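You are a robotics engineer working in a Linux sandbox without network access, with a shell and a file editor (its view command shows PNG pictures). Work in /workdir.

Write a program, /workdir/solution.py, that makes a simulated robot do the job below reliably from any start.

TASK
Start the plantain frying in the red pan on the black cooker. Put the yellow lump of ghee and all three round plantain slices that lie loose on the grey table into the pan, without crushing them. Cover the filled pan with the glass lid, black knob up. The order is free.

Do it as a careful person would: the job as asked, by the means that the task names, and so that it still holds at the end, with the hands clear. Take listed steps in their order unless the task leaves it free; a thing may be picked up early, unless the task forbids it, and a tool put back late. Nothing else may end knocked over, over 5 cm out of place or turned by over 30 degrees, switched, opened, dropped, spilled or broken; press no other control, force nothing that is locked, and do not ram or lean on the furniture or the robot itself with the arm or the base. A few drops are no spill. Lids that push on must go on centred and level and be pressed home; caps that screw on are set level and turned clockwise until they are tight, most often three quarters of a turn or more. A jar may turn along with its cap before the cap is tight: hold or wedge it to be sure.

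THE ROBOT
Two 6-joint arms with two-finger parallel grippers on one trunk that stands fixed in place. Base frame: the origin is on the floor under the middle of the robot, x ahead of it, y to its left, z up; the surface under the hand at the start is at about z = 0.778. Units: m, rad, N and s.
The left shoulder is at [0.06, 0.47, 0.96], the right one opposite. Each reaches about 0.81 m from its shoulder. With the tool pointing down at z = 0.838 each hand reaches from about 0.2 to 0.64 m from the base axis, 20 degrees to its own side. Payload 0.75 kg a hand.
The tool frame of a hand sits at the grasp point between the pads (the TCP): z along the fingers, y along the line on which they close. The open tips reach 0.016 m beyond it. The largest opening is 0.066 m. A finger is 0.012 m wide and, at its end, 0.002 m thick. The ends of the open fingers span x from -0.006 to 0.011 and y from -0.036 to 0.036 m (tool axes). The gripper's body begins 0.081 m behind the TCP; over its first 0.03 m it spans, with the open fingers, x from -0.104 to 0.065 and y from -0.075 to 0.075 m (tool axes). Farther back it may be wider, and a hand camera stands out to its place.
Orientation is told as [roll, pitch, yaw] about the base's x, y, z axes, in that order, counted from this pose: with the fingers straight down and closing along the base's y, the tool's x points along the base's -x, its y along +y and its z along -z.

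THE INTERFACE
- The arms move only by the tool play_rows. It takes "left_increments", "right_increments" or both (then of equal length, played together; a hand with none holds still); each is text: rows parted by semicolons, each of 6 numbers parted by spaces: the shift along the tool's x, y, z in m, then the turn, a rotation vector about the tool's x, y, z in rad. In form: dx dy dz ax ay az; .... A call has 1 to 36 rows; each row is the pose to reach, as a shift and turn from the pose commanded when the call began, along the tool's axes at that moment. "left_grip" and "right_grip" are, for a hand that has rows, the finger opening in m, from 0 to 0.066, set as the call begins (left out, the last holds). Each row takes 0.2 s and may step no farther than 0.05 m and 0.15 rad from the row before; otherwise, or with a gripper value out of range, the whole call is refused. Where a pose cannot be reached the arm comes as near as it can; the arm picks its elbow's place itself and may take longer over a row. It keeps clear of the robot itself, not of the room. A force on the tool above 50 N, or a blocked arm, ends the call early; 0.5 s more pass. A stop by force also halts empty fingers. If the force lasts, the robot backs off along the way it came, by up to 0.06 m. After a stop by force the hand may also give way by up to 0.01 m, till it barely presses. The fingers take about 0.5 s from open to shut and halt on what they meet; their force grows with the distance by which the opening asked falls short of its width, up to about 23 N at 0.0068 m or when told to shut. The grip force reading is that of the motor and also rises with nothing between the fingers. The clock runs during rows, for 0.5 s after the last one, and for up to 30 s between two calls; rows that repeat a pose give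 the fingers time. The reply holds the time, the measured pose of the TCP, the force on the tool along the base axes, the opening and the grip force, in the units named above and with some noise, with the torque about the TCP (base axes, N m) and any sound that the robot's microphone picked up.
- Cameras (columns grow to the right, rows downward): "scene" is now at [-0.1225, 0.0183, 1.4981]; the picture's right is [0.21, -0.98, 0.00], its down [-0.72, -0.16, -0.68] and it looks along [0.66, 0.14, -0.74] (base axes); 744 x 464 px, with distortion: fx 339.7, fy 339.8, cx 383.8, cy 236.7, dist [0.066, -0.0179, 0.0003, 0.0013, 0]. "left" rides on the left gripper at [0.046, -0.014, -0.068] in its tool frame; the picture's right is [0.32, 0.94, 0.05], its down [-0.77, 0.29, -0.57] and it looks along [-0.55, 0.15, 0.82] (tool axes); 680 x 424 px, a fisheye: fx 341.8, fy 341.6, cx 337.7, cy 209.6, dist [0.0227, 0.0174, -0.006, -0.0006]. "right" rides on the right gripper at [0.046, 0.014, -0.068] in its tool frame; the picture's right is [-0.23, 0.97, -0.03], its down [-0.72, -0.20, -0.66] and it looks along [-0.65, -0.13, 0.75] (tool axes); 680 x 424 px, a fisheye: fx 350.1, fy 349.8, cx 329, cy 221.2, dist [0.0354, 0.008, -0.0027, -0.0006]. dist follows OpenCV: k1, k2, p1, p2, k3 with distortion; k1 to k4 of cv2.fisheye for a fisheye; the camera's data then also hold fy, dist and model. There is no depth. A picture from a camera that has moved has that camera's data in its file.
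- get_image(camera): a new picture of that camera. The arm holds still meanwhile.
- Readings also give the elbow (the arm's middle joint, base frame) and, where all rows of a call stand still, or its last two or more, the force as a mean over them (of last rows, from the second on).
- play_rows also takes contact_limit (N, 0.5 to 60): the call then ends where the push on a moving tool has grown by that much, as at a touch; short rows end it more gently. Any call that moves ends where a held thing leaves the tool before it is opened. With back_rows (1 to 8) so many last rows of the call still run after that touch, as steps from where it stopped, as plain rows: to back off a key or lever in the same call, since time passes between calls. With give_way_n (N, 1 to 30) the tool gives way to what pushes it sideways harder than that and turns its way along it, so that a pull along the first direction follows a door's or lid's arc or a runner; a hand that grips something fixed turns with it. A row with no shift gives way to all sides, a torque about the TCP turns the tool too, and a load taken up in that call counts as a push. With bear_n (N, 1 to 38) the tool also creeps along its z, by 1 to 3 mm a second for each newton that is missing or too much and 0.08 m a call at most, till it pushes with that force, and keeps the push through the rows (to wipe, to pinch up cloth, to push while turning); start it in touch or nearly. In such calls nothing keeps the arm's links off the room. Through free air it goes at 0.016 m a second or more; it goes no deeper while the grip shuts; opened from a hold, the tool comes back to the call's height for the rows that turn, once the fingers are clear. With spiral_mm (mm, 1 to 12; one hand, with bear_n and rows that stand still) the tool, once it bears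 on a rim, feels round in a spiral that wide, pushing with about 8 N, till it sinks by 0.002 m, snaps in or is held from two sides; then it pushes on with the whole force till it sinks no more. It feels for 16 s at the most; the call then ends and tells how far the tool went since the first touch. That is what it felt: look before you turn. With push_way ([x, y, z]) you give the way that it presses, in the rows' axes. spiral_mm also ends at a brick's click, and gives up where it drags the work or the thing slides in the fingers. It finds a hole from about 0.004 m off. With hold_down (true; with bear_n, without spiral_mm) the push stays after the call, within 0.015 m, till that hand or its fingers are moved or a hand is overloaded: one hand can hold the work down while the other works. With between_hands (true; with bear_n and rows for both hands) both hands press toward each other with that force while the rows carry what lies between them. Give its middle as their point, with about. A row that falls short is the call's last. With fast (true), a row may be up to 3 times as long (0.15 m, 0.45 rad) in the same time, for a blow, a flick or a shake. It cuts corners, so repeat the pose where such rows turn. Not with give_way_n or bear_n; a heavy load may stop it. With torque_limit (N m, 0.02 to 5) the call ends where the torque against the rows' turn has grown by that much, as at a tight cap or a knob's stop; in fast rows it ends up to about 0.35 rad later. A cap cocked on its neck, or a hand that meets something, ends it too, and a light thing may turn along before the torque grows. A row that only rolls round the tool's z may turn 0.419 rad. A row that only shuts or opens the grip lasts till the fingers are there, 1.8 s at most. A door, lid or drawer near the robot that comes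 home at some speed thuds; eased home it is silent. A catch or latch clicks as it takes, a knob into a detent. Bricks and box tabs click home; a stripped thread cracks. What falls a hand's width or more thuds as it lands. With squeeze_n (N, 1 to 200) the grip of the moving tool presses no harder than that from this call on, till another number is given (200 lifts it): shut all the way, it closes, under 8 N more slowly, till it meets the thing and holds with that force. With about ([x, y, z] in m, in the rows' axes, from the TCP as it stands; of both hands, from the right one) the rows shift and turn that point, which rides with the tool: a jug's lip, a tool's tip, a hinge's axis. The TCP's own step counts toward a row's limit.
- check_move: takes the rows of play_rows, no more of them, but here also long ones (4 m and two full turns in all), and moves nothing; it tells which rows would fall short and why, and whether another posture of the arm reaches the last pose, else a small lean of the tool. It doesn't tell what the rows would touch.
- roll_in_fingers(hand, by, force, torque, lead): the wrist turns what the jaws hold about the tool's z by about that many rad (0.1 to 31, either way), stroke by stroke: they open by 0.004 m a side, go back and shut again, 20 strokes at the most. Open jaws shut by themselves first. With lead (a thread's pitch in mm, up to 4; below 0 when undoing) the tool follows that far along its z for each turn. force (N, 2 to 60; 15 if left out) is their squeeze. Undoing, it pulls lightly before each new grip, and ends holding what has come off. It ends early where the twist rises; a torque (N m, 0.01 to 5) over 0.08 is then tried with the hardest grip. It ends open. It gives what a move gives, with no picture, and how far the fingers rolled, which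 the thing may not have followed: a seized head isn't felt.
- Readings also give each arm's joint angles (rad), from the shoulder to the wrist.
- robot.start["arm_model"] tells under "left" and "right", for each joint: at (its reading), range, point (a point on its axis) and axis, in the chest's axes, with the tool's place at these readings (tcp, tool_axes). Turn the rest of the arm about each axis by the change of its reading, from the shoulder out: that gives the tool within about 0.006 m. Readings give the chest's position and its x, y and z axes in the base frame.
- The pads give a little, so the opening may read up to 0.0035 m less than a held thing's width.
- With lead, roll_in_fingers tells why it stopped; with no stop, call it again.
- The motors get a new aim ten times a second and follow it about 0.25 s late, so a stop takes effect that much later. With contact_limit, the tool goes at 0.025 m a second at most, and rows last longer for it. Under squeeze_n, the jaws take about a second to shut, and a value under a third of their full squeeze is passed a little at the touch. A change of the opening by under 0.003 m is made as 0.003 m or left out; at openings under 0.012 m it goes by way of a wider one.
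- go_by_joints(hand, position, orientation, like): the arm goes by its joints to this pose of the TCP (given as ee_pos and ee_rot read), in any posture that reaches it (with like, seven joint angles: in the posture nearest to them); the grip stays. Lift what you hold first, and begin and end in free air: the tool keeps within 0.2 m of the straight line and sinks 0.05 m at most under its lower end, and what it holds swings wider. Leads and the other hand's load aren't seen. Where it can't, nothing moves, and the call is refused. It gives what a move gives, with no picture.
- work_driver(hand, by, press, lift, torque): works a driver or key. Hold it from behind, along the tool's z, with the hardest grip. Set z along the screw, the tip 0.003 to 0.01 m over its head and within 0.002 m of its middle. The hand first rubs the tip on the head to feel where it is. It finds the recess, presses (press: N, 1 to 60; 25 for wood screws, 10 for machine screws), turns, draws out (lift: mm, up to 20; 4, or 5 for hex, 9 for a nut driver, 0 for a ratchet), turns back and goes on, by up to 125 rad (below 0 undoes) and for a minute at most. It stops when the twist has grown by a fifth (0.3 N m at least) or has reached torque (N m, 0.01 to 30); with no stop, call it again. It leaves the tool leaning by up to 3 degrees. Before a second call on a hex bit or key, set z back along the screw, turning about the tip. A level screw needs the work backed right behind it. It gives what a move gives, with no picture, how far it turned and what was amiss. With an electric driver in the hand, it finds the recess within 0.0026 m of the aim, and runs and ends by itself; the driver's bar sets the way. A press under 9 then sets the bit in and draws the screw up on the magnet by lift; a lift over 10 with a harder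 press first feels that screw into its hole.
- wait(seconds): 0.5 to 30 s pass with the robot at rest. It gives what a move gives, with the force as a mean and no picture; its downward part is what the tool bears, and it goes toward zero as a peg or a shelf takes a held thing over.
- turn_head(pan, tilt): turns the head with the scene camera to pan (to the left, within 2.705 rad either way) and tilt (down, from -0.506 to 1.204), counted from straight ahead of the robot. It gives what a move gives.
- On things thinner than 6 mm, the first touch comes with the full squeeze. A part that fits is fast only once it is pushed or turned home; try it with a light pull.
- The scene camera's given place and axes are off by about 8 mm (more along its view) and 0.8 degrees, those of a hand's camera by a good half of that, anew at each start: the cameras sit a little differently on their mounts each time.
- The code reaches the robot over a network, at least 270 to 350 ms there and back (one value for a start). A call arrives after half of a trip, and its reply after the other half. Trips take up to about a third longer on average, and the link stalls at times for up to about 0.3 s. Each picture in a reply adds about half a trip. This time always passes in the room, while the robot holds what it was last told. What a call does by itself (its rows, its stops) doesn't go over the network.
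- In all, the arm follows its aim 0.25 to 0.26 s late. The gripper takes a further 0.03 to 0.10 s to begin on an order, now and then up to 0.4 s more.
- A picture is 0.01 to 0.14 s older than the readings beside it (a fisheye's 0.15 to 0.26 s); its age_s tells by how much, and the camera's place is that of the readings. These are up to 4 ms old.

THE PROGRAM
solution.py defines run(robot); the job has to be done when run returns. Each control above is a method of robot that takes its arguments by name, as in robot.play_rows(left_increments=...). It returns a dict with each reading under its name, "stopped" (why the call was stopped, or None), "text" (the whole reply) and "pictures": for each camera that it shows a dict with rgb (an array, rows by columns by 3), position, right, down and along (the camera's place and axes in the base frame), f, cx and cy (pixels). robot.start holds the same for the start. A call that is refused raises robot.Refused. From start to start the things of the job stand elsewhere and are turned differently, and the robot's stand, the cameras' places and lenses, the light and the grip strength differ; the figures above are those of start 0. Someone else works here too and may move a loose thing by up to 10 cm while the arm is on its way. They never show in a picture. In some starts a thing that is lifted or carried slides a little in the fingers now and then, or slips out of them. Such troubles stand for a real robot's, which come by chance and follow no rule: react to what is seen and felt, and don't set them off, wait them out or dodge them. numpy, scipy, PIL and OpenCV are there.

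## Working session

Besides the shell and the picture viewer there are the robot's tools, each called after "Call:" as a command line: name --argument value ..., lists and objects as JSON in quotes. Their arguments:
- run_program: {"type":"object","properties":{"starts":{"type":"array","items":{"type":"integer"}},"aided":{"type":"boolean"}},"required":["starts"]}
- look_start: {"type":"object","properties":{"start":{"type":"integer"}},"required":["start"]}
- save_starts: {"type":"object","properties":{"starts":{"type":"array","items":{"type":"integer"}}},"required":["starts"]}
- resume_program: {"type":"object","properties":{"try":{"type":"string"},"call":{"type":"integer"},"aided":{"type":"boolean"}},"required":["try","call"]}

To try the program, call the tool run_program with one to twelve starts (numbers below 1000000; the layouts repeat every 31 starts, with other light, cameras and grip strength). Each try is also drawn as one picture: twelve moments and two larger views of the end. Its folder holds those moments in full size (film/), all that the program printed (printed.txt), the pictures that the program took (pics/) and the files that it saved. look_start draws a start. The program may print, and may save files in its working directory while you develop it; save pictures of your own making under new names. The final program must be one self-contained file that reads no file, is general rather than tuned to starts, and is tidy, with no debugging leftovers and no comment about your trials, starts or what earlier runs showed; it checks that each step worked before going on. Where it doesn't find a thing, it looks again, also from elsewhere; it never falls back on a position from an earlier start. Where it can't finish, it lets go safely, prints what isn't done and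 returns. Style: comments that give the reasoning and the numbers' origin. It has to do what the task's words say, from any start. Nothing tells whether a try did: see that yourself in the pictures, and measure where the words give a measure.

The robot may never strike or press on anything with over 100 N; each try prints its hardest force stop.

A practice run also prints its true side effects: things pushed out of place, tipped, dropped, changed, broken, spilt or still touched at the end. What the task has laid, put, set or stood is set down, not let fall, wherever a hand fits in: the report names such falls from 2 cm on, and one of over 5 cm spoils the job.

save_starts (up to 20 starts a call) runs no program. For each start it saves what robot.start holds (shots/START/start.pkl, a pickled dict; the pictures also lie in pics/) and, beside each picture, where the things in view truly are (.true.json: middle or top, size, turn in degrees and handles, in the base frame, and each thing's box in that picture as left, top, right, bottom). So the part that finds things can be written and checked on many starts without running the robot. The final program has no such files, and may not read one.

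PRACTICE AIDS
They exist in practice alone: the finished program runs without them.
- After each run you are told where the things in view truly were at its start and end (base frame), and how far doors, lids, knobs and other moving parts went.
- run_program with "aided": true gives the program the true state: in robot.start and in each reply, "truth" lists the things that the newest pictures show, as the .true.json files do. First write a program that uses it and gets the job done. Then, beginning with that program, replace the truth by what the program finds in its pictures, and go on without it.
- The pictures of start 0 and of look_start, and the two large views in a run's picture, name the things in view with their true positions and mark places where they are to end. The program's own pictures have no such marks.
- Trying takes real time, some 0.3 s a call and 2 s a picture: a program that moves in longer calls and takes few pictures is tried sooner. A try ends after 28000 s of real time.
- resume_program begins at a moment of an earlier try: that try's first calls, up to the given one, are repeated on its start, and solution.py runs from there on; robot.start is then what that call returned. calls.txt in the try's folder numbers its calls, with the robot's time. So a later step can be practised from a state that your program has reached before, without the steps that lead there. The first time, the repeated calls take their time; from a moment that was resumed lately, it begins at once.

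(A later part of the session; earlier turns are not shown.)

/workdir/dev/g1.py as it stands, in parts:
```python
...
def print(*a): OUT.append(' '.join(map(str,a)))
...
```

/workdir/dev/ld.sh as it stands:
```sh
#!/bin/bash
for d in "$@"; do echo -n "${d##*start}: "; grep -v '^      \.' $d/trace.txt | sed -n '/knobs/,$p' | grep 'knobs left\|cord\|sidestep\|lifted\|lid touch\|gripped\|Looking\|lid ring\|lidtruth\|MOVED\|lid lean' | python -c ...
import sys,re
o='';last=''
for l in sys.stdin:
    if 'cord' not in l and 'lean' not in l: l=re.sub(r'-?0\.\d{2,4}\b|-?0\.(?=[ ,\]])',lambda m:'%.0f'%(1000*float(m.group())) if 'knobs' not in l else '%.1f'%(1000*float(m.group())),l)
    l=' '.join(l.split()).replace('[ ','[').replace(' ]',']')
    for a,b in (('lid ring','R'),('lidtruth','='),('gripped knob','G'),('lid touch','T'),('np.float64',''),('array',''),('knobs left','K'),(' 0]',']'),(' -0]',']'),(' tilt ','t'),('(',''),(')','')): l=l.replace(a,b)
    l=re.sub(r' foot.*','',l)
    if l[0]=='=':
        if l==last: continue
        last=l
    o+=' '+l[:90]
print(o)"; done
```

View /workdir/dev/m1.png

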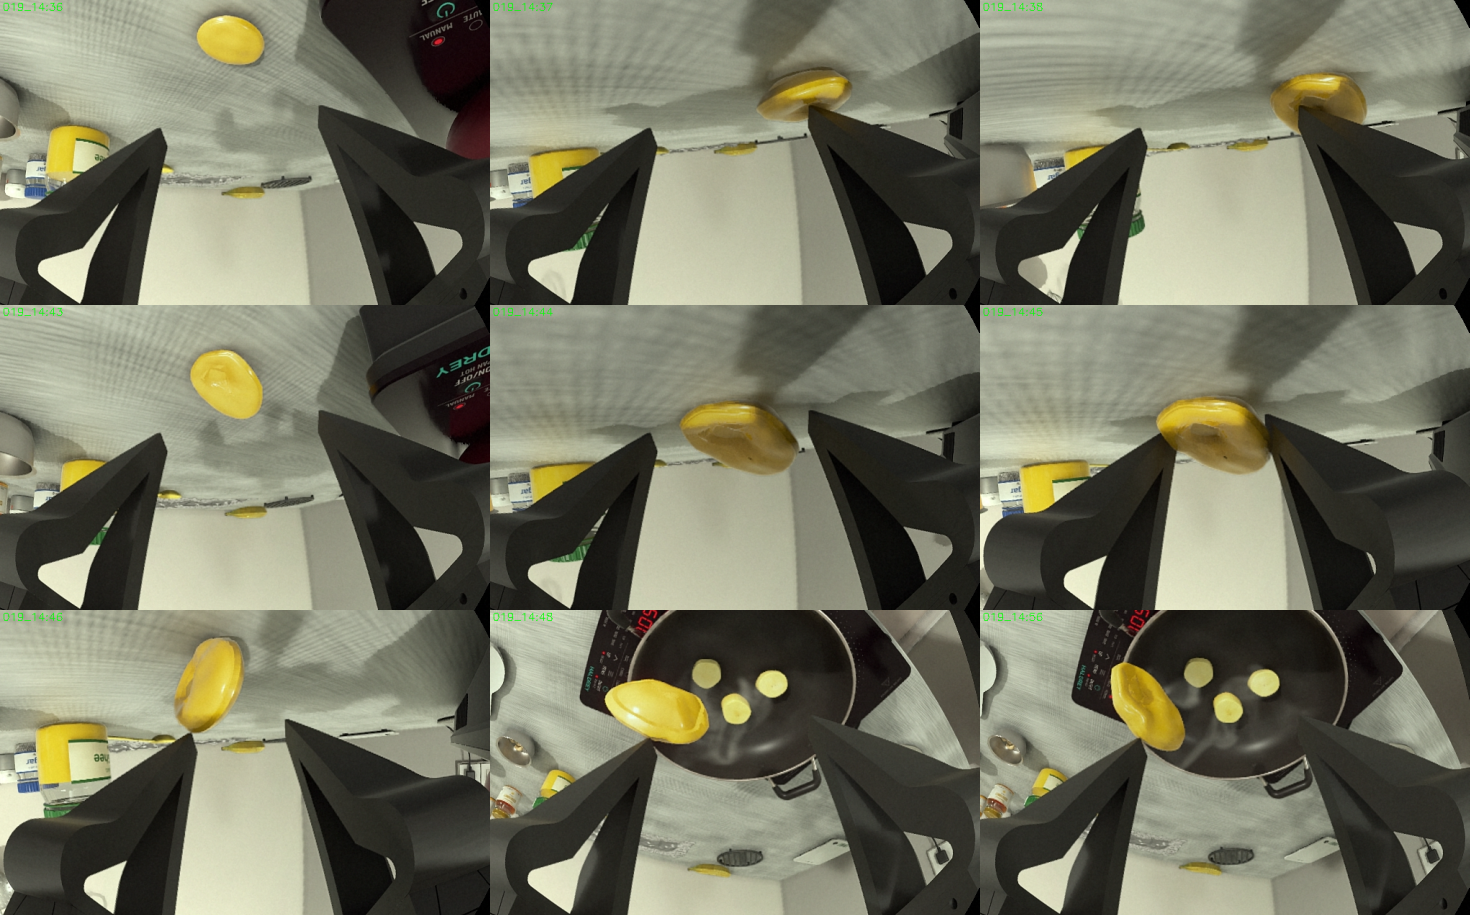

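```bash
cd /workdir && n=$(grep -n 'stopped in row.*force\|force of\|above 50' runs/017_start45/trace.txt | head -1 | cut -d: -f1); sed -n "$((n-24)),$((n+6))p" runs/017_start45/trace.txt | sed 's/ q \[[^]]*\]//' | cut -c1-330
```

```text
      . 173.0 r 1 cmd [ 0.5003 -0.0563  0.8796] err [1.9 1.1 8.6] [ 0.2 -1.2 -0. ] b 2.6 w 0.0308 1.8 None
      . 174.0 r 1 cmd [ 0.5004 -0.0563  0.8766] err [ 1.6  1.2 10.6] [ 0.2 -1.2  0.1] b 2.8 w 0.0308 1.6 None
  release at [-0.0002 -0.0008  0.0007] b 2.8
      . 175.3 r 1 cmd [ 0.5004 -0.0563  0.8766] err [ 1.6  1.2 10.6] [ 0.2 -1.2  0.1] b 2.3 w 0.0468 0.1 None
      . 177.5 r 7 cmd [ 0.5041 -0.0519  0.9667] err [ -0.1  -2.1 -20.2] [-2.1  0.5 -0.3] b -3.9 w 0.0468 0.2 None
      . 178.9 r 3 cmd [ 0.5052 -0.0551  1.0331] err [ -0.4  -0.6 -16.7] [-1.5  0.1 -0.4] b -2.6 w 0.0468 0.0 None
      . 180.2 r 1 cmd [ 0.5052 -0.0551  1.0331] err [ -1.5   0.4 -12.9] [-1.5  0.1 -0.4] b -2.3 w 0.0658 0.2 None
      . 182.6 r 8 cmd [ 0.4465 -0.0875  1.0647] err [-3.   1.1  3.6] [-0.3 -1.  -0.4] b 1.6 w 0.0658 0.0 None
  [pic 28 call 121 right]
  rim right 68 [-0.0008 -0.0006  0.    ] 0.1176
  filling [[0.038, 0.025], [-0.023, 0.034], [0.019, -0.043]]
  easiest cost 9.49 room 0.0065
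  plan swing 0.60 lean 0.88 roll -0.14 short 0.014 aside -0.008 width 0.043
      . 186.1 r 1 cmd [ 0.4465 -0.0875  1.0647] err [-3.2  0.7  4.7] [-0.3 -1.  -0.3] b 1.7 w 0.0658 0.1 None
      . 189.0 r 10 cmd [ 0.6865 -0.217   1.0252] err [-2.9  0.5  8.1] [-0.2 -0.7 -0.3] b 2.4 w 0.0658 0.2 None
      . 191.2 r 7 cmd [ 0.6838 -0.2176  0.8373] err [ 0.5  1.5 13.5] [ 0.5 -1.4  0.2] b 3.1 w 0.0658 0.0 None
  [pic 29 call 125 right]
  food shift [ 0.8295 -0.0698  0.883 ] matched 1 of 1
  report hover table 1.8 corner [-7.   0.8  1.5] pan [-6.4  0.5  4.1] [-3.7 -0.6 -0.1]
  width 0.0428 ghee True
      . 193.5 r 4 cmd [ 0.7085 -0.1772  0.8403] err [ 1.7 -3.2  9.1] [ 0.  -0.9 -0.4] b 3.0 w 0.0658 0.1 None
      . 194.8 r 2 cmd [ 0.7067 -0.1739  0.811 ] err [ 1.6 -3.6  8.9] [-0.2 -0.5 -0.1] b 3.5 w 0.0658 0.0 None
      . 195.9 r 1 cmd [ 0.7066 -0.1736  0.7992] err [ 4.5 -4.  17.3] [ 0.3 -0.7 -0.6] b 5.4 w 0.0655 0.1 None
Looking again: the fingertips don't find the table.
      . 198.6 r 7 cmd [ 0.7207 -0.1695  0.8894] err [-10.4  -6.  -64.6] [-3.5  3.6  1.3] b 0.1 w 0.0658 0.0 stopped in row 7 (right hand): the force on the tool passed its limit at 50 N (the readings are from after the stop); the commanded pose is now the measured one
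Looking again: the right arm halted: stopped in row 7 (right hand): the force on the tool passed its limit at 50 N (the readings are from after the stop); the commanded pose is now the measured one.
      . 200.4 r 7 cmd [ 0.7212 -0.1723  0.9147] err [-12.3  -4.  -90.3] [-2.2  7.1  0.2] b -0.1 w 0.0658 0.2 stopped in row 5 (right hand): the force on the tool passed its limit at 50 N (the readings are from after the stop); the commanded pose is now the measured one
Looking again: the right arm halted: stopped in row 5 (right hand): the force on the tool passed its limit at 50 N (the readings are from after the stop); the commanded pose is now the measured one.
      . 202.3 r 7 cmd [ 0.7199 -0.1731  0.9143] err [-12.2  -3.3 -89.9] [-2.   6.8  0.1] b 0.9 w 0.0655 0.1 stopped in row 6 (right hand): the force on the tool passed its limit at 50 N (the readings are from after the stop); the commanded pose is now the measured one
Looking again: the right arm halted: stopped in row 6 (right hand): the force on the tool passed its limit at 50 N (the readings are from after the stop); the commanded pose is now the measured one.
      . 204.2 r 7 cmd [ 0.7187 -0.1732  0.9143] err [-11.9  -3.3 -89.9] [-2.3  6.8  0.1] b -0.4 w 0.0658 0.1 stopped in row 6 (right hand): the force on the tool passed its limit at 50 N (the readings are from after the stop); the commanded pose is now the measured one
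```

```bash
cd /workdir && dev/ld.sh runs/017_start{59,9,34,54,10,11,12,17}; grep -v '^      \.' runs/017_start59/trace.txt | grep -B6 -A3 MOVED | cut -c1-200
```

```text
59:  K [[-3.3, -1.2, 0.1], 39.7] cord [1.9955 -0.9909 0.] lid lean 0.60 swing 0.90 K [[-0.7, -3.6, 0.4], 42.8] G [-0 0 -1] 38 b 1.4 R [3 0] = [0 1 82]t3 T [1 0] b 3.2 R [3 0] = [0 1 53]t3 R [-0 0] R [3 0] = [0 1 52]t3 R [-0 0] R [3] = [0 0 52]t3 R [-0] R [2 0] = [1 1 51]t2 R [-1] R [-1 1] = [0 0 47]t0 R [-1 1]
9:  K [[-3.5, -2.4, 0.0], 41.0] cord [1.6274 -2.7728 0.] lid lean 0.36 swing 0.50 K [[-0.8, -3.4, -0.1], 42.3] G [0 -0 -1] 40 b 1.9 sidestep [-26 32 17] Looking again: the left arm halted: stopped in row 7 left hand: the held thing left the to K [[-1.4, -1.7, 0.0], 40.7] cord [4.3209 -3.6964 0.] lid lean 0.36 swing 0.50 K [[-0.4, -2.1, 0.1], 42.1] G [0 1 -2] 40 b 1.9 sidestep [-35 24 18] R [4] = [-1 0 76]t2 T [2 1 -8] b 3.9 R [-1 1] = [0 2 46]t0 R [-1 1] R [-1 1]
34:  K [[-2.3, -5.3, 0.0], 41.4] cord [10.351 -4.4848 0.] lid lean 0.54 swing 0.70 K [[-1.4, -4.1, -0.3], 41.4] G [0 1 1] 40 b 2.1 sidestep [-44 14 12] R [-1 1] = [-3 0 82]t2 T [3 -2 -3] b 4.9 R [1 -3] = [0 -1 50]t1 R [-2 -4] R [2 -4] R [-2 -4] R [2 0] = [1 1 47]t0 R [2 0] R [1 1]
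54:  K [[-0.2, -2.1, 1.7], 40.2] cord [5.531 -2.918 0.] lid lean 0.57 swing -0.90 K [[-4.7, -3.1, 0.3], 38.6] G [0 -0 -2] 39 b 1.2 sidestep [-39 18 25] R [-0 6] = [-2 5 90]t1 T [-1 -1 -3] b 4.0 R [-1 1] = [-2 -1 51]t2 R [-2 1] = [0 0 47]t0 R [-2 0]
10:  K [[-8.4, -1.5, 0.1], 41.4] cord [2.1631 -3.1145 0.] lid lean 0.24 swing 0.00 K [[0.5, -0.7, -0.2], 43.9] G [2 0 -1] 38 b 1.8 sidestep [-26 32 24] R [6 1] = [0 2 89]t2 T [1 -1 -5] b 3.4 R [-0 1] = [-2 0 49]t2 R [-0 1] = [-2 0 49]t1 R [-0 1]
11:  K [[-3.9, -10.8, 0.1], 41.5] cord [-2.1955 -1.0996 0.] lid lean 0.60 swing 0.70 K [[1.3, -2.0 , -0.8], 42.6] G [-1 -0 -3] 39 b 2.5 R [-1 -1] = [-2 -1 88]t1 T [2 0 -5] b 5.0 R [-0 0] = [1 0 46]t0 R [-0 0] R [0 0]
12:  K [[-0.2, -13.7, 0.2], 41.9] cord [0.7358 -1.6118 0.] lid lean 0.54 swing 0.80 K [[8.9, -1.6, -0.9], 43.2] G [0 1 -2] 39 b 2.0 R [1 2] = [-3 2 84]t2 T [2 -1 -3] b 4.3 R [-0 -1] = [-1 -1 50]t1 R [0 -1] R [1 -1]
17:  K [[-3.6, -1.4, 0.0], 40.4] cord [3.8368 -1.229 0.] lid lean 0.24 swing 0.00 K [[-1.2, -3.9, 0.2], 41.4] G [2 0] 40 b 1.4 sidestep [-41 12 26] R [-1 -1] = [0 -1 83]t2 T [-0 -1 -8] b 3.3 R [0 0] = [1 0 47]t0 R [-0 0] = [1 0 46]t0 R [0]
  [pic 18 call 71 right]
  holds: share 0.86 opening 0.0352
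  easiest cost -0.34 room 0.0177
  lay at [0.044 0.    0.   ] swing -0.40 lean 0.80 tilt 0.02
  [pic 19 call 75 scene]
  rim scene 102 [-0.0048  0.0048  0.    ] 0.1191
  PAN MOVED
  easiest cost -0.32 room 0.0172
  lay at [0.044 0.    0.   ] swing -0.40 lean 0.80 tilt 0.02
  [pic 20 call 77 scene]
```

```bash
cd /workdir && cat > dev/moves.py <<'E'
import sys,pickle,numpy as np
# prints every jump (>8 mm) of a thing's true place between successive truth lists
for d in sys.argv[1:]:
    L=pickle.load(open(d+'/log.pkl','rb'));last={};out=[]
    for i,(n,k,r) in enumerate(L):
        for t in r.get('truth') or []:
            if t['name'] in ('red kadai pan','glass pan lid','ghee lump','induction cooker'):
                c=np.array(t['centre']);o=last.get(t['name'])
                if o is not None and np.linalg.norm((c-o)[:2])>(0.003 if 'pan lid' not in t['name'] and 'ghee' not in t['name'] else 0.012) and abs(c[2]-o[2])<0.003 and (c[2]<0.83 or 'red' in t['name']) and c[2]>0: out.append('%s@%d %s'%(t['name'][:5],i,np.round(1000*(c-o))))
                last[t['name']]=c
    print(d[5:],*out[:8])
E
python dev/moves.py runs/01[4-9]_start*
```

```text
014_start0
014_start1
014_start14 red k@242 [10. 10.  0.]
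014_start16
014_start2
014_start4
014_start5
014_start6
015_start1
015_start14 red k@302 [-3.  2.  0.]
015_start16
015_start21 red k@209 [5. 5. 0.] red k@211 [-3. -3.  0.] red k@246 [ 2. -6.  0.] red k@260 [8. 6. 0.] red k@262 [-7. -6.  0.]
015_start23
015_start28
015_start3
015_start4
015_start6
015_start8
016_start13
016_start14
016_start21
016_start28
016_start3 glass@33 [-47.   4.   0.]
016_start4
017_start10
017_start11
017_start12
017_start17
017_start34
017_start45
017_start47 ghee @359 [ 45. -29.   0.]
017_start54
017_start59 red k@49 [-5.  5.  0.] ghee @139 [-26. -35.   0.]
017_start9
018_start14
018_start16
018_start45 ghee @153 [ 13. -31.   1.]
018_start47 ghee @258 [ 24. -34.   0.]
019_start10
019_start12
019_start14 ghee @205 [ 25. -12.   0.]
019_start16 ghee @158 [ 23. -35.   0.]
019_start45 ghee @153 [ 15. -33.   2.]
019_start47 ghee @144 [ 21. -31.   0.]
```

```bash
cd /workdir && python - <<'E'
import pickle,numpy as np
L=pickle.load(open('runs/017_start59/log.pkl','rb'))
for i,(n,k,r) in enumerate(L[:150]):
    T={t['name']:t for t in r.get('truth') or []}
    if T: print(i,n,k.get('camera'),*[(a[:5],T[a]['centre'],T[a].get('yaw')) for a in ('red kadai pan','induction cooker','ghee lump') if a in T])
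E
grep -n 'call 3[0-9] \|call 4[0-9] ' runs/017_start59/trace.txt
```

```text
0 start None ('red k', [0.468, 0.015, 0.891], 115.0) ('induc', [0.442, -0.031, 0.816], 5.0) ('ghee ', [0.677, -0.171, 0.794], None)
1 play_rows None ('red k', [0.468, 0.015, 0.891], 115.0) ('induc', [0.442, -0.031, 0.816], 5.0) ('ghee ', [0.677, -0.171, 0.794], None)
2 go_by_joints None ('red k', [0.468, 0.015, 0.891], 115.0) ('induc', [0.442, -0.031, 0.816], 5.0) ('ghee ', [0.677, -0.171, 0.794], None)
3 get_image left ('red k', [0.468, 0.015, 0.891], 115.0) ('induc', [0.442, -0.031, 0.816], 5.0) ('ghee ', [0.677, -0.171, 0.794], None)
4 play_rows None ('red k', [0.468, 0.015, 0.891], 115.0) ('ghee ', [0.677, -0.171, 0.794], None)
5 go_by_joints None ('red k', [0.468, 0.015, 0.891], 115.0) ('ghee ', [0.677, -0.171, 0.794], None)
6 get_image right ('red k', [0.468, 0.015, 0.891], 115.0) ('ghee ', [0.677, -0.171, 0.794], None)
7 turn_head None ('red k', [0.468, 0.015, 0.891], 115.0) ('ghee ', [0.677, -0.171, 0.794], None)
8 get_image scene ('red k', [0.468, 0.015, 0.891], 115.0) ('ghee ', [0.677, -0.171, 0.794], None)
9 play_rows None ('red k', [0.468, 0.015, 0.891], 115.0) ('ghee ', [0.677, -0.171, 0.794], None)
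10 go_by_joints None ('red k', [0.468, 0.015, 0.891], 115.0) ('ghee ', [0.677, -0.171, 0.794], None)
11 get_image scene ('red k', [0.468, 0.015, 0.891], 115.0) ('ghee ', [0.677, -0.171, 0.794], None)
12 play_rows None ('red k', [0.468, 0.015, 0.891], 115.0) ('ghee ', [0.677, -0.171, 0.794], None)
13 play_rows None ('red k', [0.468, 0.015, 0.891], 115.0) ('induc', [0.442, -0.031, 0.816], 5.0) ('ghee ', [0.677, -0.171, 0.794], None)
14 get_image right ('red k', [0.468, 0.015, 0.891], 115.0) ('induc', [0.442, -0.031, 0.816], 5.0) ('ghee ', [0.677, -0.171, 0.794], None)
15 play_rows None ('red k', [0.468, 0.015, 0.891], 115.0) ('induc', [0.442, -0.031, 0.816], 5.0) ('ghee ', [0.677, -0.171, 0.794], None)
16 play_rows None ('red k', [0.468, 0.015, 0.891], 115.0) ('induc', [0.442, -0.031, 0.816], 5.0) ('ghee ', [0.677, -0.171, 0.794], None)
17 get_image right ('red k', [0.468, 0.015, 0.891], 115.0) ('induc', [0.442, -0.031, 0.816], 5.0) ('ghee ', [0.677, -0.171, 0.794], None)
18 play_rows None ('red k', [0.468, 0.015, 0.891], 115.0) ('induc', [0.442, -0.031, 0.816], 5.0) ('ghee ', [0.677, -0.171, 0.794], None)
19 play_rows None ('red k', [0.468, 0.015, 0.891], 115.0) ('ghee ', [0.677, -0.171, 0.794], None)
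20 play_rows None ('red k', [0.468, 0.015, 0.891], 115.0) ('ghee ', [0.677, -0.171, 0.794], None)
21 get_image right ('red k', [0.468, 0.015, 0.891], 115.0) ('ghee ', [0.677, -0.171, 0.794], None)
22 play_rows None ('red k', [0.468, 0.015, 0.891], 115.0) ('ghee ', [0.677, -0.171, 0.794], None)
23 play_rows None ('red k', [0.468, 0.015, 0.891], 115.0) ('ghee ', [0.677, -0.171, 0.794], None)
24 play_rows None ('red k', [0.468, 0.015, 0.891], 115.0) ('ghee ', [0.677, -0.171, 0.794], None)
25 get_image right ('red k', [0.468, 0.015, 0.891], 115.0) ('ghee ', [0.677, -0.171, 0.794], None)
26 play_rows None ('red k', [0.468, 0.015, 0.891], 115.0) ('ghee ', [0.677, -0.171, 0.794], None)
27 play_rows None ('red k', [0.468, 0.015, 0.891], 115.0) ('ghee ', [0.677, -0.171, 0.794], None)
28 play_rows None ('red k', [0.468, 0.015, 0.891], 115.0) ('ghee ', [0.677, -0.171, 0.794], None)
29 play_rows None ('red k', [0.468, 0.015, 0.891], 115.0) ('ghee ', [0.677, -0.171, 0.794], None)
30 play_rows None ('red k', [0.468, 0.015, 0.891], 115.0) ('ghee ', [0.677, -0.171, 0.794], None)
31 play_rows None ('red k', [0.468, 0.015, 0.891], 115.0) ('ghee ', [0.677, -0.171, 0.794], None)
32 play_rows None ('red k', [0.468, 0.015, 0.891], 115.0) ('ghee ', [0.677, -0.171, 0.794], None)
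33 play_rows None ('red k', [0.468, 0.015, 0.891], 115.0) ('ghee ', [0.677, -0.171, 0.794], None)
34 play_rows None ('red k', [0.468, 0.015, 0.891], 115.0) ('ghee ', [0.677, -0.171, 0.794], None)
35 get_image right ('red k', [0.468, 0.015, 0.891], 115.0) ('ghee ', [0.677, -0.171, 0.794], None)
36 play_rows None ('red k', [0.468, 0.015, 0.891], 115.0) ('ghee ', [0.677, -0.171, 0.794], None)
37 get_image right ('red k', [0.468, 0.015, 0.891], 115.0) ('ghee ', [0.677, -0.171, 0.794], None)
38 play_rows None ('red k', [0.468, 0.015, 0.891], 115.0) ('ghee ', [0.677, -0.171, 0.794], None)
39 get_image right ('red k', [0.468, 0.015, 0.891], 115.0) ('ghee ', [0.677, -0.171, 0.794], None)
40 play_rows None ('red k', [0.468, 0.015, 0.891], 115.0) ('ghee ', [0.677, -0.171, 0.794], None)
41 play_rows None ('red k', [0.468, 0.015, 0.891], 115.0) ('ghee ', [0.677, -0.171, 0.794], None)
42 play_rows None ('red k', [0.468, 0.015, 0.891], 115.0) ('induc', [0.442, -0.031, 0.816], 5.0) ('ghee ', [0.677, -0.171, 0.794], None)
43 get_image scene ('red k', [0.468, 0.015, 0.891], 115.0) ('induc', [0.442, -0.031, 0.816], 5.0) ('ghee ', [0.677, -0.171, 0.794], None)
44 get_image right ('red k', [0.468, 0.015, 0.891], 115.0) ('induc', [0.442, -0.031, 0.816], 5.0) ('ghee ', [0.677, -0.171, 0.794], None)
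45 play_rows None ('red k', [0.468, 0.015, 0.891], 115.0) ('induc', [0.442, -0.031, 0.816], 5.0) ('ghee ', [0.677, -0.171, 0.794], None)
46 play_rows None ('red k', [0.468, 0.015, 0.891], 115.0) ('induc', [0.442, -0.031, 0.816], 5.0) ('ghee ', [0.677, -0.171, 0.794], None)
47 play_rows None ('red k', [0.468, 0.015, 0.891], 115.0) ('induc', [0.442, -0.031, 0.816], 5.0) ('ghee ', [0.677, -0.171, 0.794], None)
48 play_rows None ('red k', [0.468, 0.015, 0.891], 115.0) ('induc', [0.442, -0.031, 0.816], 5.0) ('ghee ', [0.677, -0.171, 0.794], None)
49 play_rows None ('red k', [0.463, 0.02, 0.891], 115.0) ('induc', [0.442, -0.031, 0.816], 5.0) ('ghee ', [0.677, -0.171, 0.794], None)
50 play_rows None ('red k', [0.463, 0.02, 0.891], 115.0) ('induc', [0.442, -0.031, 0.816], 5.0) ('ghee ', [0.677, -0.171, 0.794], None)
51 play_rows None ('red k', [0.463, 0.02, 0.891], 115.0) ('induc', [0.442, -0.031, 0.816], 5.0) ('ghee ', [0.677, -0.171, 0.794], None)
52 play_rows None ('red k', [0.463, 0.02, 0.891], 115.0) ('induc', [0.442, -0.031, 0.816], 5.0) ('ghee ', [0.677, -0.171, 0.794], None)
53 play_rows None ('red k', [0.463, 0.02, 0.891], 115.0) ('induc', [0.442, -0.031, 0.816], 5.0) ('ghee ', [0.677, -0.171, 0.794], None)
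54 get_image right ('red k', [0.463, 0.02, 0.891], 115.0) ('induc', [0.442, -0.031, 0.816], 5.0) ('ghee ', [0.677, -0.171, 0.794], None)
55 play_rows None ('red k', [0.463, 0.02, 0.891], 115.0) ('induc', [0.442, -0.031, 0.816], 5.0) ('ghee ', [0.677, -0.171, 0.794], None)
56 play_rows None ('red k', [0.463, 0.02, 0.891], 115.0) ('ghee ', [0.677, -0.171, 0.794], None)
57 play_rows None ('red k', [0.463, 0.02, 0.891], 115.0) ('ghee ', [0.677, -0.171, 0.794], None)
58 get_image right ('red k', [0.463, 0.02, 0.891], 115.0) ('induc', [0.442, -0.031, 0.816], 5.0) ('ghee ', [0.677, -0.171, 0.794], None)
59 play_rows None ('red k', [0.463, 0.02, 0.891], 115.0) ('induc', [0.442, -0.031, 0.816], 5.0) ('ghee ', [0.677, -0.171, 0.794], None)
60 play_rows None ('red k', [0.463, 0.02, 0.891], 115.0) ('induc', [0.442, -0.031, 0.816], 5.0) ('ghee ', [0.677, -0.171, 0.794], None)
61 play_rows None ('red k', [0.463, 0.02, 0.891], 115.0) ('induc', [0.442, -0.031, 0.816], 5.0) ('ghee ', [0.677, -0.171, 0.794], None)
62 play_rows None ('red k', [0.463, 0.02, 0.891], 115.0) ('induc', [0.442, -0.031, 0.816], 5.0) ('ghee ', [0.677, -0.171, 0.794], None)
63 play_rows None ('red k', [0.463, 0.02, 0.891], 115.0) ('induc', [0.442, -0.031, 0.816], 5.0) ('ghee ', [0.677, -0.171, 0.794], None)
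64 play_rows None ('red k', [0.463, 0.02, 0.891], 115.0) ('induc', [0.442, -0.031, 0.816], 5.0) ('ghee ', [0.677, -0.171, 0.794], None)
65 play_rows None ('red k', [0.463, 0.02, 0.891], 115.0) ('induc', [0.442, -0.031, 0.816], 5.0) ('ghee ', [0.677, -0.171, 0.794], None)
66 play_rows None ('red k', [0.463, 0.02, 0.891], 115.0) ('induc', [0.442, -0.031, 0.816], 5.0) ('ghee ', [0.677, -0.171, 0.794], None)
67 get_image right ('red k', [0.463, 0.02, 0.891], 115.0) ('induc', [0.442, -0.031, 0.816], 5.0) ('ghee ', [0.677, -0.171, 0.794], None)
68 play_rows None ('red k', [0.463, 0.02, 0.891], 115.0) ('induc', [0.442, -0.031, 0.816], 5.0) ('ghee ', [0.677, -0.171, 0.794], None)
69 get_image right ('red k', [0.463, 0.02, 0.891], 115.0) ('induc', [0.442, -0.031, 0.816], 5.0) ('ghee ', [0.677, -0.171, 0.794], None)
70 play_rows None ('red k', [0.463, 0.02, 0.891], 115.0) ('induc', [0.442, -0.031, 0.816], 5.0) ('ghee ', [0.677, -0.171, 0.794], None)
71 get_image right ('red k', [0.463, 0.02, 0.891], 115.0) ('induc', [0.442, -0.031, 0.816], 5.0) ('ghee ', [0.677, -0.171, 0.794], None)
72 play_rows None ('red k', [0.463, 0.02, 0.891], 115.0) ('induc', [0.442, -0.031, 0.816], 5.0) ('ghee ', [0.677, -0.171, 0.794], None)
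73 play_rows None ('red k', [0.463, 0.02, 0.891], 115.0) ('induc', [0.442, -0.031, 0.816], 5.0) ('ghee ', [0.677, -0.171, 0.794], None)
74 play_rows None ('red k', [0.463, 0.02, 0.891], 115.0) ('induc', [0.442, -0.031, 0.816], 5.0) ('ghee ', [0.677, -0.171, 0.794], None)
75 get_image scene ('red k', [0.463, 0.02, 0.891], 115.0) ('induc', [0.442, -0.031, 0.816], 5.0) ('ghee ', [0.677, -0.171, 0.794], None)
76 play_rows None ('red k', [0.463, 0.02, 0.891], 115.0) ('induc', [0.442, -0.031, 0.816], 5.0) ('ghee ', [0.677, -0.171, 0.794], None)
77 get_image scene ('red k', [0.463, 0.02, 0.891], 115.0) ('induc', [0.442, -0.031, 0.816], 5.0) ('ghee ', [0.677, -0.171, 0.794], None)
78 get_image right ('red k', [0.463, 0.02, 0.891], 115.0) ('induc', [0.442, -0.031, 0.816], 5.0) ('ghee ', [0.677, -0.171, 0.794], None)
79 play_rows None ('red k', [0.463, 0.02, 0.891], 115.0) ('induc', [0.442, -0.031, 0.816], 5.0) ('ghee ', [0.677, -0.171, 0.794], None)
80 play_rows None ('red k', [0.463, 0.02, 0.891], 115.0) ('induc', [0.442, -0.031, 0.816], 5.0) ('ghee ', [0.677, -0.171, 0.794], None)
81 play_rows None ('red k', [0.463, 0.02, 0.891], 115.0) ('induc', [0.442, -0.031, 0.816], 5.0) ('ghee ', [0.677, -0.171, 0.794], None)
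82 play_rows None ('red k', [0.463, 0.02, 0.891], 115.0) ('induc', [0.442, -0.031, 0.816], 5.0) ('ghee ', [0.677, -0.171, 0.794], None)
83 play_rows None ('red k', [0.463, 0.02, 0.891], 115.0) ('induc', [0.442, -0.031, 0.816], 5.0) ('ghee ', [0.677, -0.171, 0.794], None)
84 play_rows None ('red k', [0.463, 0.02, 0.891], 115.0) ('induc', [0.442, -0.031, 0.816], 5.0) ('ghee ', [0.677, -0.171, 0.794], None)
85 play_rows None ('red k', [0.463, 0.02, 0.891], 115.0) ('induc', [0.442, -0.031, 0.816], 5.0) ('ghee ', [0.677, -0.171, 0.794], None)
86 play_rows None ('red k', [0.463, 0.02, 0.891], 115.0) ('induc', [0.442, -0.031, 0.816], 5.0) ('ghee ', [0.677, -0.171, 0.794], None)
87 play_rows None ('red k', [0.463, 0.02, 0.891], 115.0) ('induc', [0.442, -0.031, 0.816], 5.0) ('ghee ', [0.677, -0.171, 0.794], None)
88 play_rows None ('red k', [0.463, 0.02, 0.891], 115.0) ('induc', [0.442, -0.031, 0.816], 5.0) ('ghee ', [0.677, -0.171, 0.794], None)
89 get_image right ('red k', [0.463, 0.02, 0.891], 115.0) ('induc', [0.442, -0.031, 0.816], 5.0) ('ghee ', [0.677, -0.171, 0.794], None)
90 play_rows None ('red k', [0.463, 0.02, 0.891], 115.0) ('induc', [0.442, -0.031, 0.816], 5.0) ('ghee ', [0.677, -0.171, 0.794], None)
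91 play_rows None ('red k', [0.463, 0.02, 0.891], 115.0) ('ghee ', [0.677, -0.171, 0.794], None)
92 play_rows None ('red k', [0.463, 0.02, 0.891], 115.0) ('ghee ', [0.677, -0.171, 0.794], None)
93 get_image right ('red k', [0.463, 0.02, 0.891], 115.0) ('induc', [0.442, -0.031, 0.816], 5.0) ('ghee ', [0.677, -0.171, 0.794], None)
94 play_rows None ('red k', [0.463, 0.02, 0.891], 115.0) ('induc', [0.442, -0.031, 0.816], 5.0) ('ghee ', [0.677, -0.171, 0.794], None)
95 play_rows None ('red k', [0.463, 0.02, 0.891], 115.0) ('induc', [0.442, -0.031, 0.816], 5.0) ('ghee ', [0.677, -0.171, 0.794], None)
96 play_rows None ('red k', [0.463, 0.02, 0.891], 115.0) ('induc', [0.442, -0.031, 0.816], 5.0) ('ghee ', [0.677, -0.171, 0.794], None)
97 play_rows None ('red k', [0.463, 0.02, 0.891], 115.0) ('induc', [0.442, -0.031, 0.816], 5.0) ('ghee ', [0.677, -0.171, 0.794], None)
98 play_rows None ('red k', [0.463, 0.02, 0.891], 115.0) ('induc', [0.442, -0.031, 0.816], 5.0) ('ghee ', [0.677, -0.171, 0.794], None)
99 play_rows None ('red k', [0.463, 0.02, 0.891], 115.0) ('induc', [0.442, -0.031, 0.816], 5.0) ('ghee ', [0.677, -0.171, 0.794], None)
100 play_rows None ('red k', [0.463, 0.02, 0.891], 115.0) ('induc', [0.442, -0.031, 0.816], 5.0) ('ghee ', [0.677, -0.171, 0.794], None)
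101 get_image right ('red k', [0.463, 0.02, 0.891], 115.0) ('induc', [0.442, -0.031, 0.816], 5.0) ('ghee ', [0.677, -0.171, 0.794], None)
102 play_rows None ('red k', [0.463, 0.02, 0.891], 115.0) ('induc', [0.442, -0.031, 0.816], 5.0) ('ghee ', [0.677, -0.171, 0.794], None)
103 get_image right ('red k', [0.463, 0.02, 0.891], 115.0) ('induc', [0.442, -0.031, 0.816], 5.0) ('ghee ', [0.677, -0.171, 0.794], None)
104 play_rows None ('red k', [0.463, 0.02, 0.891], 115.0) ('induc', [0.442, -0.031, 0.816], 5.0) ('ghee ', [0.677, -0.171, 0.794], None)
105 get_image right ('red k', [0.463, 0.02, 0.891], 115.0) ('induc', [0.442, -0.031, 0.816], 5.0) ('ghee ', [0.677, -0.171, 0.794], None)
106 play_rows None ('red k', [0.463, 0.02, 0.891], 115.0) ('induc', [0.442, -0.031, 0.816], 5.0) ('ghee ', [0.677, -0.171, 0.794], None)
107 play_rows None ('red k', [0.463, 0.02, 0.891], 115.0) ('induc', [0.442, -0.031, 0.816], 5.0) ('ghee ', [0.677, -0.171, 0.794], None)
108 play_rows None ('red k', [0.463, 0.02, 0.891], 115.0) ('induc', [0.442, -0.031, 0.816], 5.0) ('ghee ', [0.677, -0.171, 0.794], None)
109 get_image scene ('red k', [0.463, 0.02, 0.891], 115.0) ('induc', [0.442, -0.031, 0.816], 5.0) ('ghee ', [0.677, -0.171, 0.794], None)
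110 get_image right ('red k', [0.463, 0.02, 0.891], 115.0) ('induc', [0.442, -0.031, 0.816], 5.0) ('ghee ', [0.677, -0.171, 0.794], None)
111 play_rows None ('red k', [0.463, 0.02, 0.891], 115.0) ('induc', [0.442, -0.031, 0.816], 5.0) ('ghee ', [0.677, -0.171, 0.794], None)
112 play_rows None ('red k', [0.463, 0.02, 0.891], 115.0) ('induc', [0.442, -0.031, 0.816], 5.0) ('ghee ', [0.677, -0.171, 0.794], None)
113 play_rows None ('red k', [0.463, 0.02, 0.891], 115.0) ('induc', [0.442, -0.031, 0.816], 5.0) ('ghee ', [0.677, -0.171, 0.794], None)
114 play_rows None ('red k', [0.463, 0.02, 0.891], 115.0) ('induc', [0.442, -0.031, 0.816], 5.0) ('ghee ', [0.677, -0.171, 0.794], None)
115 play_rows None ('red k', [0.463, 0.02, 0.891], 115.0) ('induc', [0.442, -0.031, 0.816], 5.0) ('ghee ', [0.677, -0.171, 0.794], None)
116 play_rows None ('red k', [0.463, 0.02, 0.891], 115.0) ('induc', [0.442, -0.031, 0.816], 5.0) ('ghee ', [0.677, -0.171, 0.794], None)
117 play_rows None ('red k', [0.463, 0.02, 0.891], 115.0) ('induc', [0.442, -0.031, 0.816], 5.0) ('ghee ', [0.677, -0.171, 0.794], None)
118 play_rows None ('red k', [0.463, 0.02, 0.891], 115.0) ('induc', [0.442, -0.031, 0.816], 5.0) ('ghee ', [0.677, -0.171, 0.794], None)
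119 play_rows None ('red k', [0.463, 0.02, 0.891], 115.0) ('induc', [0.442, -0.031, 0.816], 5.0) ('ghee ', [0.677, -0.171, 0.794], None)
120 play_rows None ('red k', [0.463, 0.02, 0.891], 115.0) ('induc', [0.442, -0.031, 0.816], 5.0) ('ghee ', [0.677, -0.171, 0.794], None)
121 get_image right ('red k', [0.463, 0.02, 0.891], 115.0) ('induc', [0.442, -0.031, 0.816], 5.0) ('ghee ', [0.677, -0.171, 0.794], None)
122 play_rows None ('red k', [0.463, 0.02, 0.891], 115.0) ('induc', [0.442, -0.031, 0.816], 5.0) ('ghee ', [0.677, -0.171, 0.794], None)
123 play_rows None ('red k', [0.463, 0.02, 0.891], 115.0) ('ghee ', [0.677, -0.171, 0.794], None)
124 play_rows None ('red k', [0.463, 0.02, 0.891], 115.0) ('ghee ', [0.677, -0.171, 0.794], None)
125 get_image right ('red k', [0.463, 0.02, 0.891], 115.0) ('induc', [0.442, -0.031, 0.816], 5.0) ('ghee ', [0.677, -0.171, 0.794], None)
126 play_rows None ('red k', [0.463, 0.02, 0.891], 115.0) ('induc', [0.442, -0.031, 0.816], 5.0) ('ghee ', [0.677, -0.171, 0.794], None)
127 play_rows None ('red k', [0.463, 0.02, 0.891], 115.0) ('induc', [0.442, -0.031, 0.816], 5.0) ('ghee ', [0.677, -0.171, 0.794], None)
128 play_rows None ('red k', [0.463, 0.02, 0.891], 115.0) ('induc', [0.442, -0.031, 0.816], 5.0) ('ghee ', [0.677, -0.171, 0.794], None)
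129 play_rows None ('red k', [0.463, 0.02, 0.891], 115.0) ('induc', [0.442, -0.031, 0.816], 5.0) ('ghee ', [0.677, -0.171, 0.794], None)
130 play_rows None ('red k', [0.463, 0.02, 0.891], 115.0) ('induc', [0.442, -0.031, 0.816], 5.0) ('ghee ', [0.677, -0.171, 0.794], None)
131 play_rows None ('red k', [0.463, 0.02, 0.891], 115.0) ('induc', [0.442, -0.031, 0.816], 5.0) ('ghee ', [0.677, -0.171, 0.794], None)
132 play_rows None ('red k', [0.463, 0.02, 0.891], 115.0) ('induc', [0.442, -0.031, 0.816], 5.0) ('ghee ', [0.677, -0.171, 0.794], None)
133 play_rows None ('red k', [0.463, 0.02, 0.891], 115.0) ('induc', [0.442, -0.031, 0.816], 5.0) ('ghee ', [0.677, -0.171, 0.794], None)
134 get_image right ('red k', [0.463, 0.02, 0.891], 115.0) ('induc', [0.442, -0.031, 0.816], 5.0) ('ghee ', [0.677, -0.171, 0.794], None)
135 play_rows None ('red k', [0.463, 0.02, 0.891], 115.0) ('induc', [0.442, -0.031, 0.816], 5.0) ('ghee ', [0.677, -0.171, 0.794], None)
136 play_rows None ('red k', [0.463, 0.02, 0.891], 115.0) ('induc', [0.442, -0.031, 0.816], 5.0) ('ghee ', [0.677, -0.171, 0.794], None)
137 play_rows None ('red k', [0.463, 0.02, 0.891], 115.0) ('induc', [0.442, -0.031, 0.816], 5.0) ('ghee ', [0.68, -0.172, 0.795], None)
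138 get_image right ('red k', [0.463, 0.02, 0.891], 115.0) ('induc', [0.442, -0.031, 0.816], 5.0) ('ghee ', [0.68, -0.172, 0.795], None)
139 play_rows None ('red k', [0.463, 0.02, 0.891], 115.0) ('induc', [0.442, -0.031, 0.816], 5.0) ('ghee ', [0.654, -0.207, 0.795], None)
140 get_image right ('red k', [0.463, 0.02, 0.891], 115.0) ('induc', [0.442, -0.031, 0.816], 5.0) ('ghee ', [0.654, -0.207, 0.795], None)
141 play_rows None ('red k', [0.463, 0.02, 0.891], 115.0) ('induc', [0.442, -0.031, 0.816], 5.0) ('ghee ', [0.653, -0.207, 0.794], None)
142 play_rows None ('red k', [0.463, 0.02, 0.891], 115.0) ('induc', [0.442, -0.031, 0.816], 5.0) ('ghee ', [0.653, -0.207, 0.794], None)
143 play_rows None ('red k', [0.463, 0.02, 0.891], 115.0) ('induc', [0.442, -0.031, 0.816], 5.0) ('ghee ', [0.653, -0.207, 0.794], None)
144 play_rows None ('red k', [0.463, 0.02, 0.891], 115.0) ('ghee ', [0.653, -0.207, 0.794], None)
145 go_by_joints None ('red k', [0.463, 0.02, 0.891], 115.0) ('ghee ', [0.653, -0.207, 0.794], None)
146 get_image scene ('red k', [0.463, 0.02, 0.891], 115.0) ('ghee ', [0.653, -0.207, 0.794], None)
147 play_rows None ('red k', [0.463, 0.02, 0.891], 115.0) ('ghee ', [0.653, -0.207, 0.794], None)
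148 play_rows None ('red k', [0.463, 0.02, 0.891], 115.0) ('induc', [0.442, -0.031, 0.816], 5.0) ('ghee ', [0.653, -0.207, 0.794], None)
149 get_image right ('red k', [0.463, 0.02, 0.891], 115.0) ('induc', [0.442, -0.031, 0.816], 5.0) ('ghee ', [0.653, -0.207, 0.794], None)
55:  [pic 9 call 35 right]
59:  [pic 10 call 37 right]
61:  [pic 11 call 39 right]
68:  [pic 12 call 43 scene]
70:  [pic 13 call 44 right]
```

```bash
cd /workdir && sed -n '60,88p' runs/017_start59/trace.txt | sed 's/ q \[[^]]*\]//' | cut -c1-200; grep 'report' runs/017_start59/trace.txt | head -3 | cut -c1-200; grep -h 'release at' runs/01[789]_*/trace.txt | awk '{gsub(/[\[\]]/,""); if ($5>0.003) print}' | head -20;  grep -c 'release at' runs/01[789]_*/trace.txt | awk -F: '{s+=$2} END {print s}'
```

```text
      . 54.2 r 6 cmd [ 0.6749 -0.3218  0.8535] err [ -8.4  -1.6 -35.5] [-0.8  3.3 -0.1] b -4.3 w 0.0344 2.1 None
  [pic 11 call 39 right]
  holds: share 1.00 opening 0.0344
      . 56.9 r 7 cmd [ 0.6833 -0.3198  0.9442] err [ -4.3  -1.  -37.9] [-1.   3.7 -0.2] b -4.6 w 0.0344 1.9 None
      . 58.8 r 5 cmd [ 0.6797 -0.3208  1.0297] err [  1.3  -0.  -37. ] [-0.8  3.3 -0.1] b -4.3 w 0.0344 1.9 None
  easiest cost -0.15 room 0.0176
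  lay at [0.    0.044 0.   ] swing 0.00 lean 0.60 tilt 0.09
      . 64.4 r 24 cmd [0.4664 0.0503 1.0106] err [  0.7  -2.3 -11.5] [-0.7  0.7 -0.3] b 2.1 w 0.0344 2.1 None
  [pic 12 call 43 scene]
  rim scene 104 [-0.0001  0.      0.    ] 0.1188
  [pic 13 call 44 right]
  holds: share 1.00 opening 0.0344
      . 67.9 r 6 cmd [0.4657 0.0503 0.9103] err [ 0.2 -1.9 -6.1] [-0.8  0.4 -0.1] b 3.0 w 0.0344 1.8 None
      . 69.1 r 2 cmd [0.4657 0.0523 0.8902] err [ 0.7 -2.2 -5.2] [-0.5  0.4 -0.2] b 2.8 w 0.0344 2.0 None
      . 70.2 r 1 cmd [0.4652 0.0525 0.8817] err [ 0.7 -2.2 -4.7] [-0.4  0.3 -0.3] b 2.3 w 0.0344 2.2 None
      . 71.4 r 1 cmd [0.4651 0.0526 0.8781] err [-0.3 -2.3 -9.1] [-0.7  0.5 -0.2] b 1.9 w 0.0344 2.4 None
  release at [-0.0011 -0.0001 -0.0019] b 1.9
      . 72.7 r 1 cmd [0.4651 0.0526 0.8781] err [ -0.2  -3.1 -10. ] [-0.8  0.6 -0.2] b 2.6 w 0.0503 0.0 None
      . 74.9 r 7 cmd [0.4681 0.0566 0.9685] err [ -1.1  -2.  -40.6] [-3.3  2.4  0.1] b -4.2 w 0.0503 0.0 None
      . 76.3 r 3 cmd [0.4674 0.0552 1.0302] err [  1.3   1.  -10.9] [-0.8  0.6 -0. ] b 2.3 w 0.0503 0.1 None
      . 78.0 r 1 cmd [0.4674 0.0552 1.0302] err [  0.1   0.2 -11.6] [-1.1  1.1  0.1] b 0.1 w 0.0659 0.0 None
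      . 80.0 r 5 cmd [ 0.4214 -0.0607  1.0598] err [  3.8   4.5 -26. ] [-1.8  1.6 -0.1] b -4.3 w 0.0659 0.1 None
  [pic 14 call 54 right]
  rim right 78 [-0.0033  0.005   0.    ] 0.1193
  filling [[-0.002, 0.046]]
  easiest cost 1.01 room 0.0183
  plan swing 0.24 lean 0.77 roll 0.00 short 0.000 aside 0.000 width 0.040
      . 82.1 r 1 cmd [ 0.4214 -0.0607  1.0598] err [  3.5   4.1 -26.1] [-2.   1.7 -0.1] b -4.3 w 0.0659 0.1 None
      . 85.2 r 11 cmd [ 0.6468 -0.273   1.0305] err [ -3.9   0.3 -10.7] [-0.7  1.4  0.4] b 2.2 w 0.0659 0.1 None
  report survey table 4.0 corner [ 2.6 -1.7  3.9] pan [ 6.1 -1.7  4.7] [ 6.2 -1.8  2.6] [ 5.4 -1.3  4.3] [ 4.4 -3.3  4.6] [ 5.4 -1.9  4.1]
  report hover table 4.6 corner [ 2.  -1.4  4.7] pan [ 5.8 -1.8  5.2] [ 5.4 -1.2  3.5] [ 4.8 -0.7  5. ] [ 3.6 -2.5  5.3] [ 4.9 -1.1  4.5]
  report hover table 2.8 corner [ 4.4 -2.1  3.6] pan [10.9 -4.5  4.7] [ 8.7 -1.3  2.1] [ 8.4 -1.7  3.1] [ 7.9 -3.1  3.6]
  release at 0.0003 0.0007 0.0492 b 2.6
70
```

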